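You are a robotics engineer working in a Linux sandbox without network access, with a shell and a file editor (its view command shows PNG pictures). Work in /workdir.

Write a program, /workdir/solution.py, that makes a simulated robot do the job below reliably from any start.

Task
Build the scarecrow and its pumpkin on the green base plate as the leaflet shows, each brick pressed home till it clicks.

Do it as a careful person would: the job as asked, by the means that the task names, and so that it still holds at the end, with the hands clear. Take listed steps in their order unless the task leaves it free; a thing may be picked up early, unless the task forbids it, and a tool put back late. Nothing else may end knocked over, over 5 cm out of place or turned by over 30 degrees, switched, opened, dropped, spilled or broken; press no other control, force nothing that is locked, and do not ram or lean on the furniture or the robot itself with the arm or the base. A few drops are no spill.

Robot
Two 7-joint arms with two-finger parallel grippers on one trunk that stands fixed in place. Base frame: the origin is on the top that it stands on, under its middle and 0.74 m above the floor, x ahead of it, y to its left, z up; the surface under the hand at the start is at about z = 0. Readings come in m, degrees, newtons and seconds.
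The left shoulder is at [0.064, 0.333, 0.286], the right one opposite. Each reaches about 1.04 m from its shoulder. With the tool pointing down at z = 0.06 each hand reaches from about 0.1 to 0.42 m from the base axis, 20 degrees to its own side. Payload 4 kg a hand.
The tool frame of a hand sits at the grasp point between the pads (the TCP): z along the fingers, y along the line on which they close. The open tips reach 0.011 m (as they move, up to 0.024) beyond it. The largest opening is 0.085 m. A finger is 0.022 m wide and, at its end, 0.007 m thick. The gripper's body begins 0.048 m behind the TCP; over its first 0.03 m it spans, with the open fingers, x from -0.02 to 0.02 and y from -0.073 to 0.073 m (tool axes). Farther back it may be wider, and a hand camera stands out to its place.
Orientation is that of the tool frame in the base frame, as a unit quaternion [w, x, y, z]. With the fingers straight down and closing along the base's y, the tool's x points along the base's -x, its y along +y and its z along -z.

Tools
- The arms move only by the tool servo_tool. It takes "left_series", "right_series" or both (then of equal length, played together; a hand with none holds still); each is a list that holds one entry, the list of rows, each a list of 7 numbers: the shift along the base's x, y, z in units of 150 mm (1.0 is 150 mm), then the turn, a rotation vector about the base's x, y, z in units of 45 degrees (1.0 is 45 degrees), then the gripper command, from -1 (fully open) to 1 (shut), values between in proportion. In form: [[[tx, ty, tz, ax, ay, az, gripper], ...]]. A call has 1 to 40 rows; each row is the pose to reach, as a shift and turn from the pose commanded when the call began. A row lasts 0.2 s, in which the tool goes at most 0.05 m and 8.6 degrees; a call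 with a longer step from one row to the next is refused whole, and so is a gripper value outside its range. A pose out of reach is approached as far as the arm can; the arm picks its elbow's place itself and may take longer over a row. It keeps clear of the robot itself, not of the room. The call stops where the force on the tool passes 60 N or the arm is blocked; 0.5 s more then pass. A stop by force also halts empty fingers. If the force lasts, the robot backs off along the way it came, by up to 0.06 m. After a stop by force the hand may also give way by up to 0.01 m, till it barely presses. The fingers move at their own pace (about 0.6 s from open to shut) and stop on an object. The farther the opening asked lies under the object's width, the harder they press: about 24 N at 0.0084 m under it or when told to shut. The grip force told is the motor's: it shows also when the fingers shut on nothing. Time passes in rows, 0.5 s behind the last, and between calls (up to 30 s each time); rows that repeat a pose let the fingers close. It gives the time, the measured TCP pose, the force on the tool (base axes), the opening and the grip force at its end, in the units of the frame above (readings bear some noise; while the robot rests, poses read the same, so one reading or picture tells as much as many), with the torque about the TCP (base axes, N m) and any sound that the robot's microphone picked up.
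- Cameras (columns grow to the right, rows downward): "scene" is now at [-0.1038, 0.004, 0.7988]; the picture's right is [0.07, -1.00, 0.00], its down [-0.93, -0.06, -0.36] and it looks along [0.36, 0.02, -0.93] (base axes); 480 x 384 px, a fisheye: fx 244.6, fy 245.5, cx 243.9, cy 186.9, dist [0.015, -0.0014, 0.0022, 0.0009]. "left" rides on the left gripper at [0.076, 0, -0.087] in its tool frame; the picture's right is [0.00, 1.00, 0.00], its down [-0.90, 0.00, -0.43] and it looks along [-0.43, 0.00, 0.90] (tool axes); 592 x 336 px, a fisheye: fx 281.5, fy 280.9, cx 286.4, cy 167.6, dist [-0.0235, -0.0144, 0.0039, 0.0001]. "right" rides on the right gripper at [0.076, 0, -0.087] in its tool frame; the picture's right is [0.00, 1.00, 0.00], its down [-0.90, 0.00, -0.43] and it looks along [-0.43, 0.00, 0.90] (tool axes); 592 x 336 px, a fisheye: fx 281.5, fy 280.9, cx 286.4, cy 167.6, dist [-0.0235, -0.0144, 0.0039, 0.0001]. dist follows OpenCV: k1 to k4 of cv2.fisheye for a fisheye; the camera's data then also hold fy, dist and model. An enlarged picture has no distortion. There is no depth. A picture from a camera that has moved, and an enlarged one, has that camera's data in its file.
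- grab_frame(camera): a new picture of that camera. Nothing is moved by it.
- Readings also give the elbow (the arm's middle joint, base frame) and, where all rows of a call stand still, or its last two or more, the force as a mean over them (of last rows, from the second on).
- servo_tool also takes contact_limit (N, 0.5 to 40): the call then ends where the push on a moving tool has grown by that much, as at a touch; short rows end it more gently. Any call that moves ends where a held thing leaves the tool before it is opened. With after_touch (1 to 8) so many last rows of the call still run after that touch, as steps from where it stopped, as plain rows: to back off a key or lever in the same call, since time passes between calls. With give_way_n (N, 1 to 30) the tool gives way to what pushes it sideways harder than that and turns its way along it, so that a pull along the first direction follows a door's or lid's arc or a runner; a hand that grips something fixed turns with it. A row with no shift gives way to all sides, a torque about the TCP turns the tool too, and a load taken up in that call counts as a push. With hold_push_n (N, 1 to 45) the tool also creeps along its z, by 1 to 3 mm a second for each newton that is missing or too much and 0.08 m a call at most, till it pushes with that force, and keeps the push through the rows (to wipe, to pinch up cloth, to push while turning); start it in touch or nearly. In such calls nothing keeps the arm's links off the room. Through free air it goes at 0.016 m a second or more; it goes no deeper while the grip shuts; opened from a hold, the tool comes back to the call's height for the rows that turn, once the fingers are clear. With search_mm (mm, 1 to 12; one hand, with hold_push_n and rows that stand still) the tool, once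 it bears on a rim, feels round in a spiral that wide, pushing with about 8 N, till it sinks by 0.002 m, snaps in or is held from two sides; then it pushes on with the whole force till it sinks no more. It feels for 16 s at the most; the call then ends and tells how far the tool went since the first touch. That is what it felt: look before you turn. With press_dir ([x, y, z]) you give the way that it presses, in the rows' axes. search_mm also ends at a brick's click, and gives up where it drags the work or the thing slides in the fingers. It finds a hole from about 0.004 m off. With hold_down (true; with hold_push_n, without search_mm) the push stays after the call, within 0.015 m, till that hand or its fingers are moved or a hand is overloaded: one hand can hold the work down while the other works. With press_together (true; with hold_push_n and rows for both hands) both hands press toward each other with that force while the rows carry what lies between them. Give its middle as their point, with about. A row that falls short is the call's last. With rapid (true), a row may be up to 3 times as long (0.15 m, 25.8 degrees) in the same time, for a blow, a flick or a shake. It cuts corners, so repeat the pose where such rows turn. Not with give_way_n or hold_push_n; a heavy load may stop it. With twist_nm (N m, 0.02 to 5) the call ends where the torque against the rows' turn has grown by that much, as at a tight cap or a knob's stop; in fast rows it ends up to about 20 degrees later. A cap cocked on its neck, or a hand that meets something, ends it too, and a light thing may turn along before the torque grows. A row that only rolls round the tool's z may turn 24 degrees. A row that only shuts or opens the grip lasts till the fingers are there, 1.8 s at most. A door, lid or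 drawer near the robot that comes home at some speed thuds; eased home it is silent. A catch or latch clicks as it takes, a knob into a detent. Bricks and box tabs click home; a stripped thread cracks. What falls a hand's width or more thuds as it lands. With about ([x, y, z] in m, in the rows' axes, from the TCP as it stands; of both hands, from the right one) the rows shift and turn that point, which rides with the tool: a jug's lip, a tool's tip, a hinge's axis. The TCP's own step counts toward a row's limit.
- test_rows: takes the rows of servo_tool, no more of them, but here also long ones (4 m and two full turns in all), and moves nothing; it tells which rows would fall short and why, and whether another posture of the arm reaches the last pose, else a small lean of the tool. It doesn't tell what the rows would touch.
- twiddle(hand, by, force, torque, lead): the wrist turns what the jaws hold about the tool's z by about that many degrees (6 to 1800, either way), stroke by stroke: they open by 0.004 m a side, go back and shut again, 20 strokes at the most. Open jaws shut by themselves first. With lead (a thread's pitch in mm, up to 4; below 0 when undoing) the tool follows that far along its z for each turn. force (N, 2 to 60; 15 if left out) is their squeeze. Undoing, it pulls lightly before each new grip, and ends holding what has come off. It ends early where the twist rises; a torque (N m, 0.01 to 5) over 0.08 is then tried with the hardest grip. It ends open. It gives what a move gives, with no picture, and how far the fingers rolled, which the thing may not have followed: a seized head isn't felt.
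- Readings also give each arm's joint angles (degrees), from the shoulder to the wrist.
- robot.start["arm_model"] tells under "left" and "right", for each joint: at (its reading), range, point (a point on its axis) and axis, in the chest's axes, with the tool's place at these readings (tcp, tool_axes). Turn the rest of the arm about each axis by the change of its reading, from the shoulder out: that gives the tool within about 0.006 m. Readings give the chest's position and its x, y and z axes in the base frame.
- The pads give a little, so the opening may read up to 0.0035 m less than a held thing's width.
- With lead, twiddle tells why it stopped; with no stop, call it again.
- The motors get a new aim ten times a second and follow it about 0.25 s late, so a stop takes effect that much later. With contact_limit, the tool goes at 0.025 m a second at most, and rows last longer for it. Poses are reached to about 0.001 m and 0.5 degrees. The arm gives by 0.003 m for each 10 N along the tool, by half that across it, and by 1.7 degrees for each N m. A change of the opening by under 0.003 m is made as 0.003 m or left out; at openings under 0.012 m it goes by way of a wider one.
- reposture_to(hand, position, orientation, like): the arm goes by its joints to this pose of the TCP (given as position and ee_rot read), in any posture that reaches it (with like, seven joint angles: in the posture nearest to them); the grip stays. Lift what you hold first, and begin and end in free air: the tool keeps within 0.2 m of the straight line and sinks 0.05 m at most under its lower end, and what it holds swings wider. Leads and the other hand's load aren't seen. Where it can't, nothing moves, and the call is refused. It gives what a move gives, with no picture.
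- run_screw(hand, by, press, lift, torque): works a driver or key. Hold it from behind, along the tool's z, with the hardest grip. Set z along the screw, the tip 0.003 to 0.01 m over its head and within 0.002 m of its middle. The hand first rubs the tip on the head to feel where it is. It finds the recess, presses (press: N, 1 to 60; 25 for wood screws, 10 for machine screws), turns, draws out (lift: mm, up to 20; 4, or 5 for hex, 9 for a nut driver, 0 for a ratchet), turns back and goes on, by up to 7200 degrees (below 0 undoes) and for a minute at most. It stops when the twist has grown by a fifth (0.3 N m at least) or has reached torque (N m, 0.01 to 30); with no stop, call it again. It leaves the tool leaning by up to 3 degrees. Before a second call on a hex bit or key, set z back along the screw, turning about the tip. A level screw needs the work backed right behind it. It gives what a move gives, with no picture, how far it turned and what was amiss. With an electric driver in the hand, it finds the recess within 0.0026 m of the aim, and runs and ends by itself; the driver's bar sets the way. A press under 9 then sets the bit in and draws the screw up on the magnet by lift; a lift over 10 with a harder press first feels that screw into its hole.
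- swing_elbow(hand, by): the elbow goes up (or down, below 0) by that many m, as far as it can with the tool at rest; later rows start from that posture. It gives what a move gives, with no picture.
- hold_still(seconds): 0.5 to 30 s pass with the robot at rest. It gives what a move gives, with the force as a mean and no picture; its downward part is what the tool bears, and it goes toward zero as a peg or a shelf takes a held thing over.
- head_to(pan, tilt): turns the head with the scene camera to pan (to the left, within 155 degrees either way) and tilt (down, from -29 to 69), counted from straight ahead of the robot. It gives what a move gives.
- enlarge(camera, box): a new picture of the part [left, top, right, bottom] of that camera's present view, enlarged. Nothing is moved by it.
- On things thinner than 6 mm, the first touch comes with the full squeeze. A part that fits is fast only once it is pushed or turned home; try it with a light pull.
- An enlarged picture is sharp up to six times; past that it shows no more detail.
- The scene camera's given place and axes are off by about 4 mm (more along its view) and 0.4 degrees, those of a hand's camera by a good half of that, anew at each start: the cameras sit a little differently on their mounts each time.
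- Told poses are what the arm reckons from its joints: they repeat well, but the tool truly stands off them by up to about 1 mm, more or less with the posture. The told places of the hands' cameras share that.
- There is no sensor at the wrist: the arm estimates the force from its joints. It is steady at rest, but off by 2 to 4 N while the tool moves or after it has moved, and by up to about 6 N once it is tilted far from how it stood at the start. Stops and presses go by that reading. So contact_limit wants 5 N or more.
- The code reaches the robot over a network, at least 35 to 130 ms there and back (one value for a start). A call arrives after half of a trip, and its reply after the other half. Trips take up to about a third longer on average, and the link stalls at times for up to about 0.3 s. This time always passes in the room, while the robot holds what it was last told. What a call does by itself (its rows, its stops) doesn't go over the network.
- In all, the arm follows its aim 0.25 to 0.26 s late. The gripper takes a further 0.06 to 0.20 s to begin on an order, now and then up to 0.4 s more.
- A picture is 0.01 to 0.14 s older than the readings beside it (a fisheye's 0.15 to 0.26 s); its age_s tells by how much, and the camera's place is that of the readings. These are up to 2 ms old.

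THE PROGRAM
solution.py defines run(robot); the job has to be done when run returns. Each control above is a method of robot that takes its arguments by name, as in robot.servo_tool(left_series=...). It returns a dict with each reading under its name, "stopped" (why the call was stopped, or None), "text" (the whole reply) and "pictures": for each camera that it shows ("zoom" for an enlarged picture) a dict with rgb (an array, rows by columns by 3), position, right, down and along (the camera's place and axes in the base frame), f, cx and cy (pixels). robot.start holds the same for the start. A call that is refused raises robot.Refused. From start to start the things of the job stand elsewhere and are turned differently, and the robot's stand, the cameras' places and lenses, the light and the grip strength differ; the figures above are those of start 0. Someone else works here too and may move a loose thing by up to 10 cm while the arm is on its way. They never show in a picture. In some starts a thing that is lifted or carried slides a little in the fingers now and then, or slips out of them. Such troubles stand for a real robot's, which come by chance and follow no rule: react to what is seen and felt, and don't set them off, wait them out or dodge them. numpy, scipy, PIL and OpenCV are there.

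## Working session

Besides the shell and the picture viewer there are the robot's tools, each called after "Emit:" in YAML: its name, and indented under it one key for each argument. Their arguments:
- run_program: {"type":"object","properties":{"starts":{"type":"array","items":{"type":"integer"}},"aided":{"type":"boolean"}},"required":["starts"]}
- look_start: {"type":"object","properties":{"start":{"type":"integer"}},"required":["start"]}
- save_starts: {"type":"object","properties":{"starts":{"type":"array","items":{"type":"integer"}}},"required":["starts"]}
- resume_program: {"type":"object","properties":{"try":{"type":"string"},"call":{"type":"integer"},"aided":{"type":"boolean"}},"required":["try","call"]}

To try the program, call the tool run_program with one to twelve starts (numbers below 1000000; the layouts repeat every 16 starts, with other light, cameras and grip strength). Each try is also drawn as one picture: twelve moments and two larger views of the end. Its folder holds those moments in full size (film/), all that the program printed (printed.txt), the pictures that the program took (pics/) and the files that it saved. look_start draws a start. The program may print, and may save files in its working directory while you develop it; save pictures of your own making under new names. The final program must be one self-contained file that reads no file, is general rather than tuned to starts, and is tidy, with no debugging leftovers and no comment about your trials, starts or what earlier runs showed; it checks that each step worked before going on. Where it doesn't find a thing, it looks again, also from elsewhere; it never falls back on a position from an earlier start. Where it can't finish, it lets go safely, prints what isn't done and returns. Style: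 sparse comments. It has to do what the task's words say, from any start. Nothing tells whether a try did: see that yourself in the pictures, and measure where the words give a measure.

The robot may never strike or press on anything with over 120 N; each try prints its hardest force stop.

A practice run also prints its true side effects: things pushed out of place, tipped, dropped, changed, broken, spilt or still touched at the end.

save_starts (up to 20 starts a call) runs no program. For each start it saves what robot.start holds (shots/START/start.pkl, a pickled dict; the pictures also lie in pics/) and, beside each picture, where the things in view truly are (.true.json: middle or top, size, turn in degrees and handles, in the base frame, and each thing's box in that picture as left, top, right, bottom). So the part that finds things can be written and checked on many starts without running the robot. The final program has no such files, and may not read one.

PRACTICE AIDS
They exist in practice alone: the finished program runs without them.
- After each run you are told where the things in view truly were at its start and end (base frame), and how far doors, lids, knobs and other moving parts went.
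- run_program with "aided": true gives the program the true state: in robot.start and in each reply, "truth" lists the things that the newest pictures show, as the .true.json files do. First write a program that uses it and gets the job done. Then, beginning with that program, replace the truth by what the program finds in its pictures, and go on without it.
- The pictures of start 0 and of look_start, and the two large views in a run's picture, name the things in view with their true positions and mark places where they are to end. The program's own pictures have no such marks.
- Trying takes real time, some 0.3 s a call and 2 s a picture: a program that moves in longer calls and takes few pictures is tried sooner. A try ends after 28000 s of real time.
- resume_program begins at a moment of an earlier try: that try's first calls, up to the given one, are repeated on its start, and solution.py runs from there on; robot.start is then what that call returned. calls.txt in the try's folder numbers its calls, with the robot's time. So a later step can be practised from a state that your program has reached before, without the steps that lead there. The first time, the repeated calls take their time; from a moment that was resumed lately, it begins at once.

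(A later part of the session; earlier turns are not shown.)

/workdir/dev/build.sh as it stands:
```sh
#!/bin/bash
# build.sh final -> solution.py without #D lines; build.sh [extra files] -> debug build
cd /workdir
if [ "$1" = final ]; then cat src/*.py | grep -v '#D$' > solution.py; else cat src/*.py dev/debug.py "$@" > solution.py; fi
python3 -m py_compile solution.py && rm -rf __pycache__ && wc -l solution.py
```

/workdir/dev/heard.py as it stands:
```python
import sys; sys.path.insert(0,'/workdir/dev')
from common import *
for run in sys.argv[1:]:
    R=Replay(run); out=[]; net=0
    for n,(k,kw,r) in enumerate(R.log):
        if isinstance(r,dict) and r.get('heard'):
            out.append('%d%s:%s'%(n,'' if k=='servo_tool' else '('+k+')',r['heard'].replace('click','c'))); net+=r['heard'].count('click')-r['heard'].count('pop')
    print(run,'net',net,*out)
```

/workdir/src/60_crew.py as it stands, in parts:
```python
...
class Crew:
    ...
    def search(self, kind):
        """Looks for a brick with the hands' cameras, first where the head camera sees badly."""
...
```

Emit:
run_program:
  starts: [3013,3017,2002,3020,3021,3022,3023,3024]

```text
start 3013: the program ran to its end; ended at 765 s after 458 calls; force stops 0; side effects: none; picture: runs/067_start3013/film.png
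truly, at the start (base frame, m): green base plate middle [0.333, -0.207, 0.014], turned 120.0 degrees; brown two-by-three brick middle [0.211, -0.529, 0.019], turned -164.0 degrees; brown two-by-three brick middle [0.087, -0.426, 0.012], turned -38.0 degrees; blue two-by-two brick middle [0.44, 0.001, 0.018], turned -37.0 degrees; blue two-by-two brick middle [0.292, 0.083, 0.021], turned -85.0 degrees; blue two-by-six brick middle [0.385, 0.106, 0.019], turned -14.0 degrees; red two-by-four brick middle [0.311, -0.38, 0.021], turned 87.0 degrees; red two-by-eight brick middle [0.31, -0.048, 0.021], turned 90.0 degrees; yellow two-by-two brick middle [0.465, -0.286, 0.012], turned -16.0 degrees; yellow two-by-two brick middle [0.218, 0.129, 0.012], turned -94.0 degrees; orange round brick middle [0.231, 0.077, 0.021], turned -14.0 degrees; black two-by-four building plate middle [0.365, -0.465, 0.014], turned -78.0 degrees; black two-by-two brick middle [0.214, -0.444, 0.019], turned 59.0 degrees; orange round brick middle [0.133, -0.037, 0.012], turned -43.0 degrees; brick play board middle [0.325, -0.23, 0.005], turned -90.0 degrees; orange t-shirt middle [0.317, -0.742, 0.033], its own corners (two of the hem, then the upper outer ends) [[0.262, -0.773, 0.006], [0.273, -0.707, 0.006], [0.298, -0.658, 0.008], [0.345, -0.766, 0.005]], the middle of its top edge [0.317, -0.68, 0.031], 21% lying open
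truly, at the end (base frame, m): green base plate middle [0.338, -0.206, 0.014], turned 122.0 degrees; brown two-by-three brick middle [0.328, -0.174, 0.027], turned -148.0 degrees; brown two-by-three brick middle [0.361, -0.229, 0.027], turned 32.0 degrees; blue two-by-two brick middle [0.368, -0.225, 0.046], turned -58.0 degrees; blue two-by-two brick middle [0.335, -0.17, 0.046], turned -58.0 degrees; blue two-by-six brick middle [0.352, -0.197, 0.066], turned -58.0 degrees; red two-by-four brick middle [0.352, -0.197, 0.085], turned 122.0 degrees; red two-by-eight brick middle [0.352, -0.197, 0.104], turned 122.0 degrees; yellow two-by-two brick middle [0.377, -0.238, 0.123], turned -59.0 degrees; yellow two-by-two brick middle [0.326, -0.157, 0.123], turned -58.0 degrees; orange round brick middle [0.311, -0.222, 0.027], turned -149.0 degrees; black two-by-four building plate middle [0.352, -0.198, 0.136], turned -58.0 degrees; black two-by-two brick middle [0.352, -0.198, 0.149], turned 32.0 degrees; orange round brick middle [0.352, -0.198, 0.123], turned -58.0 degrees
#343 545s !! the fingers missed the black 2x4 plate

start 3017: the program ran to its end; ended at 764 s after 478 calls; force stops 0; side effects: none; picture: runs/067_start3017/film.png
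truly, at the start (base frame, m): green base plate middle [0.348, -0.233, 0.014], turned -153.0 degrees; brown two-by-three brick middle [0.188, -0.426, 0.012], turned -109.0 degrees; brown two-by-three brick middle [0.091, -0.477, 0.012], turned 172.0 degrees; blue two-by-two brick middle [0.456, -0.055, 0.012], turned -166.0 degrees; blue two-by-two brick middle [0.369, -0.054, 0.021], turned 131.0 degrees; blue two-by-six brick middle [0.405, 0.113, 0.018], turned -28.0 degrees; red two-by-four brick middle [0.386, -0.537, 0.021], turned -119.0 degrees; red two-by-eight brick middle [0.31, -0.048, 0.021], turned 90.0 degrees; yellow two-by-two brick middle [0.379, -0.362, 0.021], turned 92.0 degrees; yellow two-by-two brick middle [0.102, -0.049, 0.012], turned -72.0 degrees; orange round brick middle [0.188, 0.111, 0.012], turned 164.0 degrees; black two-by-four building plate middle [0.291, -0.506, 0.014], turned -156.0 degrees; black two-by-two brick middle [0.207, -0.559, 0.012], turned -69.0 degrees; orange round brick middle [0.189, 0.033, 0.012], turned 86.0 degrees; orange t-shirt middle [0.317, -0.742, 0.033], its own corners (two of the hem, then the upper outer ends) [[0.262, -0.773, 0.006], [0.273, -0.707, 0.006], [0.298, -0.658, 0.008], [0.344, -0.766, 0.005]], the middle of its top edge [0.317, -0.68, 0.031], 21% lying open; small laundry bin middle [0.305, -0.735, 0.038], turned -90.0 degrees
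truly, at the end (base frame, m): green base plate middle [0.347, -0.234, 0.014], turned -153.0 degrees; brown two-by-three brick middle [0.322, -0.256, 0.027], turned -63.0 degrees; brown two-by-three brick middle [0.379, -0.227, 0.027], turned 117.0 degrees; blue two-by-two brick middle [0.325, -0.263, 0.046], turned -153.0 degrees; blue two-by-two brick middle [0.382, -0.234, 0.046], turned 117.0 degrees; blue two-by-six brick middle [0.354, -0.249, 0.066], turned 27.0 degrees; red two-by-four brick middle [0.354, -0.249, 0.085], turned -153.0 degrees; red two-by-eight brick middle [0.354, -0.249, 0.104], turned 27.0 degrees; yellow two-by-two brick middle [0.396, -0.227, 0.124], turned 117.0 degrees; yellow two-by-two brick middle [0.311, -0.27, 0.123], turned -63.0 degrees; orange round brick middle [0.332, -0.206, 0.027], turned 117.0 degrees; black two-by-four building plate middle [0.354, -0.249, 0.136], turned -153.0 degrees; black two-by-two brick middle [0.354, -0.249, 0.149], turned -63.0 degrees; orange round brick middle [0.354, -0.249, 0.123], turned 117.0 degrees
#290 442s !! the right arm stopped: stopped in row 1 (right hand): the held thing left the tool; the commanded

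start 2002: the program ran to its end; ended at 676 s after 428 calls; force stops 0; side effects: none; picture: runs/067_start2002/film.png
truly, at the start (base frame, m): green base plate middle [0.323, -0.24, 0.014], turned 93.0 degrees; brown two-by-three brick middle [0.136, -0.468, 0.012], turned -3.0 degrees; brown two-by-three brick middle [0.186, -0.387, 0.012], turned -79.0 degrees; blue two-by-two brick middle [0.453, 0.035, 0.016], turned 152.0 degrees; blue two-by-two brick middle [0.374, 0.122, 0.016], turned 51.0 degrees; blue two-by-six brick middle [0.401, -0.059, 0.021], turned -129.0 degrees; red two-by-four brick middle [0.437, -0.429, 0.019], turned 178.0 degrees; red two-by-eight brick middle [0.31, -0.048, 0.021], turned 90.0 degrees; yellow two-by-two brick middle [0.344, -0.341, 0.021], turned 13.0 degrees; yellow two-by-two brick middle [0.167, -0.079, 0.012], turned -130.0 degrees; orange round brick middle [0.238, -0.075, 0.021], turned -132.0 degrees; black two-by-four building plate middle [0.331, -0.542, 0.014], turned 111.0 degrees; black two-by-two brick middle [0.246, -0.579, 0.016], turned -77.0 degrees; orange round brick middle [0.131, 0.031, 0.012], turned 46.0 degrees; scarecrow leaflet middle [0.588, -0.165, 0.133], turned -88.0 degrees; orange t-shirt middle [0.317, -0.742, 0.033], its own corners (two of the hem, then the upper outer ends) [[0.262, -0.773, 0.006], [0.273, -0.707, 0.006], [0.298, -0.658, 0.008], [0.344, -0.766, 0.005]], the middle of its top edge [0.317, -0.68, 0.031], 21% lying open
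truly, at the end (base frame, m): green base plate middle [0.323, -0.242, 0.014], turned 92.0 degrees; brown two-by-three brick middle [0.314, -0.211, 0.027], turned 2.0 degrees; brown two-by-three brick middle [0.317, -0.275, 0.027], turned 2.0 degrees; blue two-by-two brick middle [0.309, -0.275, 0.046], turned 92.0 degrees; blue two-by-two brick middle [0.306, -0.211, 0.046], turned 2.0 degrees; blue two-by-six brick middle [0.307, -0.243, 0.066], turned -88.0 degrees; red two-by-four brick middle [0.307, -0.243, 0.085], turned 92.0 degrees; red two-by-eight brick middle [0.308, -0.243, 0.104], turned 92.0 degrees; yellow two-by-two brick middle [0.306, -0.195, 0.123], turned 2.0 degrees; yellow two-by-two brick middle [0.31, -0.291, 0.123], turned -178.0 degrees; orange round brick middle [0.308, -0.243, 0.123], turned -177.0 degrees; black two-by-four building plate middle [0.308, -0.243, 0.136], turned 93.0 degrees; black two-by-two brick middle [0.308, -0.243, 0.149], turned -87.0 degrees; orange round brick middle [0.355, -0.241, 0.027], turned 92.0 degrees
#101 189s !! the fingers missed the blue 2x2 brick

start 3020: the program ran to its end; ended at 851 s after 520 calls; force stops 0; side effects: none; picture: runs/067_start3020/film.png
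truly, at the start (base frame, m): green base plate middle [0.327, -0.212, 0.014], turned 104.0 degrees; brown two-by-three brick middle [0.104, -0.445, 0.012], turned 96.0 degrees; brown two-by-three brick middle [0.262, -0.413, 0.021], turned -82.0 degrees; blue two-by-two brick middle [0.387, -0.026, 0.021], turned -175.0 degrees; blue two-by-two brick middle [0.462, 0.074, 0.012], turned -7.0 degrees; blue two-by-six brick middle [0.358, 0.063, 0.021], turned 1.0 degrees; red two-by-four brick middle [0.391, -0.408, 0.021], turned 68.0 degrees; red two-by-eight brick middle [0.31, -0.048, 0.021], turned 90.0 degrees; yellow two-by-two brick middle [0.447, -0.215, 0.017], turned -134.0 degrees; yellow two-by-two brick middle [0.19, 0.053, 0.012], turned -170.0 degrees; orange round brick middle [0.192, -0.073, 0.012], turned 120.0 degrees; black two-by-four building plate middle [0.339, -0.559, 0.014], turned 26.0 degrees; black two-by-two brick middle [0.188, -0.415, 0.012], turned 59.0 degrees; orange round brick middle [0.262, 0.115, 0.016], turned 160.0 degrees; scarecrow leaflet middle [0.617, -0.233, 0.133], turned -88.0 degrees; orange t-shirt middle [0.317, -0.742, 0.033], its own corners (two of the hem, then the upper outer ends) [[0.262, -0.773, 0.006], [0.273, -0.707, 0.006], [0.298, -0.658, 0.008], [0.344, -0.766, 0.005]], the middle of its top edge [0.317, -0.68, 0.031], 21% lying open
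truly, at the end (base frame, m): green base plate middle [0.329, -0.212, 0.014], turned 103.0 degrees; brown two-by-three brick middle [0.314, -0.183, 0.027], turned -167.0 degrees; brown two-by-three brick middle [0.328, -0.245, 0.027], turned 13.0 degrees; blue two-by-two brick middle [0.32, -0.247, 0.046], turned -167.0 degrees; blue two-by-two brick middle [0.306, -0.184, 0.046], turned 13.0 degrees; blue two-by-six brick middle [0.313, -0.215, 0.066], turned -77.0 degrees; red two-by-four brick middle [0.313, -0.215, 0.085], turned 103.0 degrees; red two-by-eight brick middle [0.313, -0.215, 0.104], turned 103.0 degrees; yellow two-by-two brick middle [0.302, -0.169, 0.123], turned -167.0 degrees; yellow two-by-two brick middle [0.324, -0.262, 0.123], turned -167.0 degrees; orange round brick middle [0.313, -0.215, 0.123], turned 103.0 degrees; black two-by-four building plate middle [0.313, -0.215, 0.136], turned 103.0 degrees; black two-by-two brick middle [0.313, -0.215, 0.149], turned 103.0 degrees; orange round brick middle [0.36, -0.205, 0.027], turned -77.0 degrees
#101 186s !! the fingers missed the blue 2x2 brick
#141 239s !! the right arm stopped: stopped in row 9 (right hand): the held thing left the tool; the commanded
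#213 365s !! the red 2x4 brick is not where it was

start 3021: the program ran to its end; ended at 852 s after 523 calls; force stops 0; side effects: none; picture: runs/067_start3021/film.png
truly, at the start (base frame, m): green base plate middle [0.475, -0.003, 0.014], turned -121.0 degrees; brown two-by-three brick middle [0.625, -0.218, 0.012], turned -174.0 degrees; brown two-by-three brick middle [0.699, -0.22, 0.012], turned -42.0 degrees; blue two-by-two brick middle [0.27, 0.04, 0.021], turned 52.0 degrees; blue two-by-two brick middle [0.247, 0.11, 0.012], turned 39.0 degrees; blue two-by-six brick middle [0.121, -0.02, 0.017], turned -51.0 degrees; red two-by-four brick middle [0.675, -0.078, 0.021], turned 11.0 degrees; red two-by-eight brick middle [0.298, -0.04, 0.021], turned -180.0 degrees; yellow two-by-two brick middle [0.599, -0.05, 0.021], turned -133.0 degrees; yellow two-by-two brick middle [0.185, -0.256, 0.012], turned -48.0 degrees; orange round brick middle [0.12, -0.133, 0.012], turned -128.0 degrees; black two-by-four building plate middle [0.718, 0.077, 0.014], turned 179.0 degrees; black two-by-two brick middle [0.83, -0.119, 0.012], turned -114.0 degrees; orange round brick middle [0.218, -0.19, 0.012], turned -157.0 degrees; scarecrow leaflet middle [0.426, 0.289, 0.133], turned 1.0 degrees; brick play board middle [0.48, -0.025, 0.005], turned 0.0 degrees
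truly, at the end (base frame, m): green base plate middle [0.473, -0.003, 0.014], turned -122.0 degrees; brown two-by-three brick middle [0.463, -0.034, 0.027], turned 148.0 degrees; brown two-by-three brick middle [0.497, 0.02, 0.027], turned -32.0 degrees; blue two-by-two brick middle [0.504, 0.016, 0.046], turned 58.0 degrees; blue two-by-two brick middle [0.47, -0.039, 0.046], turned 58.0 degrees; blue two-by-six brick middle [0.487, -0.011, 0.066], turned -122.0 degrees; red two-by-four brick middle [0.487, -0.011, 0.085], turned 58.0 degrees; red two-by-eight brick middle [0.487, -0.011, 0.104], turned -122.0 degrees; yellow two-by-two brick middle [0.512, 0.029, 0.123], turned -122.0 degrees; yellow two-by-two brick middle [0.461, -0.052, 0.123], turned -32.0 degrees; orange round brick middle [0.487, -0.011, 0.123], turned -122.0 degrees; black two-by-four building plate middle [0.487, -0.011, 0.136], turned -122.0 degrees; black two-by-two brick middle [0.487, -0.011, 0.149], turned -122.0 degrees; orange round brick middle [0.446, 0.014, 0.027], turned -122.0 degrees
#276 463s !! the right arm stopped: stopped in row 7 (right hand): the held thing left the tool; the commanded

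start 3022: the program ran to its end; ended at 925 s after 565 calls; force stops 0; side effects: none; picture: runs/067_start3022/film.png
truly, at the start (base frame, m): green base plate middle [0.369, 0.129, 0.014], turned -8.0 degrees; brown two-by-three brick middle [0.187, -0.129, 0.012], turned 158.0 degrees; brown two-by-three brick middle [0.124, -0.009, 0.012], turned 53.0 degrees; blue two-by-two brick middle [0.361, 0.373, 0.021], turned -131.0 degrees; blue two-by-two brick middle [0.455, 0.504, 0.012], turned -5.0 degrees; blue two-by-six brick middle [0.387, 0.477, 0.021], turned 96.0 degrees; red two-by-four brick middle [0.435, -0.03, 0.02], turned 8.0 degrees; red two-by-eight brick middle [0.31, 0.352, 0.021], turned 90.0 degrees; yellow two-by-two brick middle [0.401, 0.242, 0.021], turned 123.0 degrees; yellow two-by-two brick middle [0.186, 0.407, 0.012], turned 80.0 degrees; orange round brick middle [0.217, 0.498, 0.016], turned 40.0 degrees; black two-by-four building plate middle [0.328, -0.151, 0.014], turned 31.0 degrees; black two-by-two brick middle [0.26, -0.036, 0.021], turned -170.0 degrees; orange round brick middle [0.207, 0.318, 0.016], turned 133.0 degrees; scarecrow leaflet middle [0.594, 0.04, 0.133], turned -88.0 degrees; brick play board middle [0.325, 0.17, 0.005], turned -90.0 degrees
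truly, at the end (base frame, m): green base plate middle [0.369, 0.129, 0.014], turned -8.0 degrees; brown two-by-three brick middle [0.338, 0.141, 0.027], turned 82.0 degrees; brown two-by-three brick middle [0.402, 0.132, 0.027], turned 82.0 degrees; blue two-by-two brick middle [0.403, 0.14, 0.046], turned -98.0 degrees; blue two-by-two brick middle [0.34, 0.149, 0.046], turned -8.0 degrees; blue two-by-six brick middle [0.371, 0.145, 0.066], turned 172.0 degrees; red two-by-four brick middle [0.371, 0.145, 0.085], turned -8.0 degrees; red two-by-eight brick middle [0.371, 0.145, 0.104], turned 172.0 degrees; yellow two-by-two brick middle [0.324, 0.151, 0.123], turned 82.0 degrees; yellow two-by-two brick middle [0.419, 0.138, 0.123], turned 82.0 degrees; orange round brick middle [0.365, 0.097, 0.027], turned -98.0 degrees; black two-by-four building plate middle [0.371, 0.145, 0.136], turned -8.0 degrees; black two-by-two brick middle [0.371, 0.145, 0.149], turned 172.0 degrees; orange round brick middle [0.371, 0.145, 0.123], turned -8.0 degrees
#69 141s !! the left arm stopped: stopped in row 3 (left hand): the held thing left the tool; the commanded po
#116 204s !! the left arm stopped: stopped in row 7 (left hand): the held thing left the tool; the commanded p

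start 3023: the program ran to its end; ended at 757 s after 468 calls; force stops 0; side effects: none; picture: runs/067_start3023/film.png
truly, at the start (base frame, m): green base plate middle [0.332, -0.232, 0.014], turned 122.0 degrees; brown two-by-three brick middle [0.126, -0.459, 0.012], turned 112.0 degrees; brown two-by-three brick middle [0.244, -0.374, 0.021], turned 91.0 degrees; blue two-by-two brick middle [0.443, 0.11, 0.012], turned 47.0 degrees; blue two-by-two brick middle [0.455, -0.02, 0.012], turned -84.0 degrees; blue two-by-six brick middle [0.358, 0.082, 0.021], turned -46.0 degrees; red two-by-four brick middle [0.426, -0.44, 0.021], turned -112.0 degrees; red two-by-eight brick middle [0.31, -0.048, 0.021], turned 90.0 degrees; yellow two-by-two brick middle [0.32, -0.348, 0.021], turned 43.0 degrees; yellow two-by-two brick middle [0.224, 0.128, 0.012], turned 158.0 degrees; orange round brick middle [0.147, -0.081, 0.012], turned -134.0 degrees; black two-by-four building plate middle [0.309, -0.419, 0.014], turned -131.0 degrees; black two-by-two brick middle [0.223, -0.499, 0.021], turned -87.0 degrees; orange round brick middle [0.238, -0.003, 0.021], turned 141.0 degrees; scarecrow leaflet middle [0.61, -0.214, 0.133], turned -88.0 degrees; brick play board middle [0.325, -0.23, 0.005], turned -90.0 degrees
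truly, at the end (base frame, m): green base plate middle [0.333, -0.231, 0.014], turned 124.0 degrees; brown two-by-three brick middle [0.309, -0.209, 0.027], turned -146.0 degrees; brown two-by-three brick middle [0.344, -0.262, 0.027], turned 34.0 degrees; blue two-by-two brick middle [0.337, -0.266, 0.046], turned 34.0 degrees; blue two-by-two brick middle [0.302, -0.213, 0.046], turned -56.0 degrees; blue two-by-six brick middle [0.32, -0.24, 0.066], turned -56.0 degrees; red two-by-four brick middle [0.319, -0.24, 0.085], turned -56.0 degrees; red two-by-eight brick middle [0.319, -0.24, 0.104], turned 124.0 degrees; yellow two-by-two brick middle [0.293, -0.2, 0.123], turned 33.0 degrees; yellow two-by-two brick middle [0.346, -0.28, 0.124], turned 124.0 degrees; orange round brick middle [0.36, -0.213, 0.027], turned -146.0 degrees; black two-by-four building plate middle [0.319, -0.24, 0.136], turned -56.0 degrees; black two-by-two brick middle [0.319, -0.24, 0.149], turned -56.0 degrees; orange round brick middle [0.319, -0.24, 0.123], turned 124.0 degrees

start 3024: the program ran to its end; ended at 734 s after 459 calls; force stops 0; side effects: none; picture: runs/067_start3024/film.png
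truly, at the start (base frame, m): green base plate middle [0.351, -0.178, 0.014], turned -174.0 degrees; brown two-by-three brick middle [0.233, -0.381, 0.021], turned 104.0 degrees; brown two-by-three brick middle [0.226, -0.291, 0.021], turned -56.0 degrees; blue two-by-two brick middle [0.396, 0.022, 0.021], turned -100.0 degrees; blue two-by-two brick middle [0.384, 0.23, 0.012], turned -83.0 degrees; blue two-by-six brick middle [0.445, 0.142, 0.019], turned -166.0 degrees; red two-by-four brick middle [0.383, -0.345, 0.021], turned -71.0 degrees; red two-by-eight brick middle [0.31, 0.052, 0.021], turned 90.0 degrees; yellow two-by-two brick middle [0.391, -0.082, 0.021], turned -18.0 degrees; yellow two-by-two brick middle [0.055, 0.152, 0.012], turned -172.0 degrees; orange round brick middle [0.168, 0.063, 0.012], turned -134.0 degrees; black two-by-four building plate middle [0.328, -0.451, 0.014], turned -5.0 degrees; black two-by-two brick middle [0.233, -0.484, 0.012], turned 165.0 degrees; orange round brick middle [0.104, 0.071, 0.012], turned 96.0 degrees; scarecrow leaflet middle [0.583, -0.144, 0.133], turned -100.0 degrees; orange t-shirt middle [0.317, -0.642, 0.033], its own corners (two of the hem, then the upper outer ends) [[0.262, -0.673, 0.006], [0.273, -0.607, 0.006], [0.298, -0.558, 0.008], [0.344, -0.666, 0.005]], the middle of its top edge [0.317, -0.58, 0.031], 21% lying open
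truly, at the end (base frame, m): green base plate middle [0.352, -0.179, 0.014], turned -174.0 degrees; brown two-by-three brick middle [0.321, -0.19, 0.027], turned 96.0 degrees; brown two-by-three brick middle [0.385, -0.184, 0.027], turned -84.0 degrees; blue two-by-two brick middle [0.385, -0.192, 0.046], turned -84.0 degrees; blue two-by-two brick middle [0.322, -0.198, 0.046], turned -84.0 degrees; blue two-by-six brick middle [0.354, -0.195, 0.066], turned -174.0 degrees; red two-by-four brick middle [0.354, -0.195, 0.085], turned 6.0 degrees; red two-by-eight brick middle [0.354, -0.195, 0.104], turned 6.0 degrees; yellow two-by-two brick middle [0.306, -0.2, 0.123], turned 6.0 degrees; yellow two-by-two brick middle [0.401, -0.19, 0.123], turned -174.0 degrees; orange round brick middle [0.349, -0.147, 0.027], turned 6.0 degrees; black two-by-four building plate middle [0.353, -0.195, 0.136], turned 6.0 degrees; black two-by-two brick middle [0.353, -0.195, 0.149], turned -175.0 degrees; orange round brick middle [0.353, -0.195, 0.123], turned 96.0 degrees
```

```bash
cd /workdir; export OMP_NUM_THREADS=1 OPENBLAS_NUM_THREADS=1; python3 dev/heard.py $(cd runs; ls -d 067_*); for b in 060 067; do echo $b felt $(cat runs/${b}_*/log.txt | grep -c felt) dabs $(cat runs/${b}_*/log.txt | grep -c ' dab ') ; done; python3 - <<'EOF'
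import glob,re,numpy as np
for b in ('060','067'):
    z=[]
    for f in glob.glob(f'/workdir/runs/{b}_*/log.txt'):
        L=[l for l in open(f) if ' > ' not in l]
        for a,c in zip(L,L[1:]):
            if ('CLICK' in a or 'dwell 1' in a) and 'sight miss' in c: z.append(float(re.search(r'\[(\S+) (\S+) (\S+)',c).group(3)))
    print(b,len(z),np.percentile(z,[0,5,50,95,100]))
EOF
grep -h -B8 'missed the black 2x4' runs/067_start3013/log.txt | cut -c1-200;  grep -h -A6 'missed the black 2x4' runs/067_start3013/log.txt | cut -c1-200
```

```text
067_start2002 net 13 52:c 84:c 121:c 145:c 171:c 215:c 238:c 271:c 298:c 323:c 364:c 393:c 421:c
067_start3013 net 13 57:c 95:c 120:c 144:c 186:c 210:c 254:c 276:c 301:c 326:c 364:c 401:c 449:c
067_start3017 net 13 54:c 80:c 106:c 133:c 202:c 247:c 274:c 321:c 353:c 378:c 402:c 442:c 471:c
067_start3020 net 13 51:c 84:c 124:c 175:c 202:c 249:c 293:c 317:c 348:c 374:c 453:c 484:c 513:c
067_start3021 net 13 58:c 92:c 122:c 148:c 212:c 262:c 276:thud 330:c 354:c 400:c 429:c 455:c 488:c 516:c
067_start3022 net 13 52:c 99:c 144:c 170:c 217:c 263:c 308:c 330:c 373:c 415:c 466:c 520:c 558:c
067_start3023 net 13 57:c 102:c 129:c 157:c 200:c 224:c 250:c 276:c 348:c 373:c 398:c 432:c 461:c
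067_start3024 net 13 54:c 94:c 119:c 144:c 189:c 229:c 270:c 292:c 317:c 342:c 389:c 422:c 452:c
060 felt 18 dabs 118
067 felt 18 dabs 120
060 82 [-0.8 -0.6  0.1  0.7  1. ]
067 82 [-1.2 -0.6  0.   0.8  1.4]
#319 515s   sight miss [-0.20 0.60 48 -0.20 0.10 0.40] slid [1.00 0.50] n1 sup [0.60 0.68] plate [0.10 0.10] [0.68 0.85]
#321 517s   sight miss [0.60 -0.20 12 0.40 -0.00 -0.20] slid [0.10 0.20] n1 sup [0.62 0.65] plate [0.40 0.00] [0.73 0.81]
#323 520s   dab [0.27 0.13 3.11] 2.50
#326 523s   press 0.0:3 0.4:8 0.8:10 3.5:9 | side [-0.10 0.30] moved [0.10 0.00] CLICK
#328 524s   sight miss [-0.50 0.10 -0.50 0.00 0.70 0.10] slid [0.00 0.50] n1 sup [0.57 0.67] plate [0.40 0.20] [0.72 0.84]
#330 528s plan right black 2x4 plate [365 -466 13] -> brim cost 0.06 tilt 1.10 w 47
#336 537s   seen [0.80 0.64 -0.42] z 9.03 lean 0.28 merit 2.02
#336 537s plan right black 2x4 plate [366 -465 12] -> brim cost 0.08 tilt 0.28 w 47
#343 545s !! the fingers missed the black 2x4 plate
#343 545s !! the fingers missed the black 2x4 plate
#343 545s plan right black 2x4 plate [314 -424 14] -> brim cost 0.16 tilt 4.55 w 47
#349 556s   seen [-0.60 1.26 -1.29] z 9.00 lean 0.62 merit 2.02
#349 556s plan right black 2x4 plate [313 -423 12] -> brim cost 0.50 tilt 0.62 w 47
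#357 566s   sight miss [-0.80 0.10 45 -0.40 -0.10 0.70] slid [0.60 0.80] n1 sup [0.89 0.62] plate [0.70 0.10] [0.83 0.87]
#359 568s   sight miss [-0.60 -0.10 13 0.30 0.20 0.30] slid [0.10 0.20] n1 sup [0.88 0.66] plate [0.10 0.00] [0.82 0.84]
#361 572s   dab [0.20 -0.07 3.07] 4.50
```

```bash
cd /workdir; dev/build.sh final; cp solution.py dev/final_3.py; awk 'length>120' solution.py | wc -l; grep -n -E 'note\(|note_|spy|#D|open\(|pickle' solution.py; diff dev/final_2.py solution.py
```

```text
2442 solution.py
0
1080,1081c1080,1082
<         """Keeps up a press for a moment, as a click may come late and pictures lag."""
<         self.follow([self.aim] * (5 if self.ear.home < count else 1))
---
>         """Keeps up a press for a moment, as a click may come late."""
>         if self.ear.home < count:
>             self.follow([self.aim] * 5)
2148a2150
>             arm.unload(keep=PARTING_PRESS)  # a click that came with the picture would not be heard
2170d2171
<         arm.unload(keep=PARTING_PRESS)
2198a2200
>         clicked = self.ear.home >= count
2200c2202
<         for more in (0, 6):
---
>         for more in (0,) if clicked else (0, 6):
2214d2215
<             print(f"No click was heard from the {step.name}, though the brick is felt to be quite down.")
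2215a2217,2218
>             if not clicked:
>                 print(f"No click was heard from the {step.name}, though the brick is felt to be quite down.")
```

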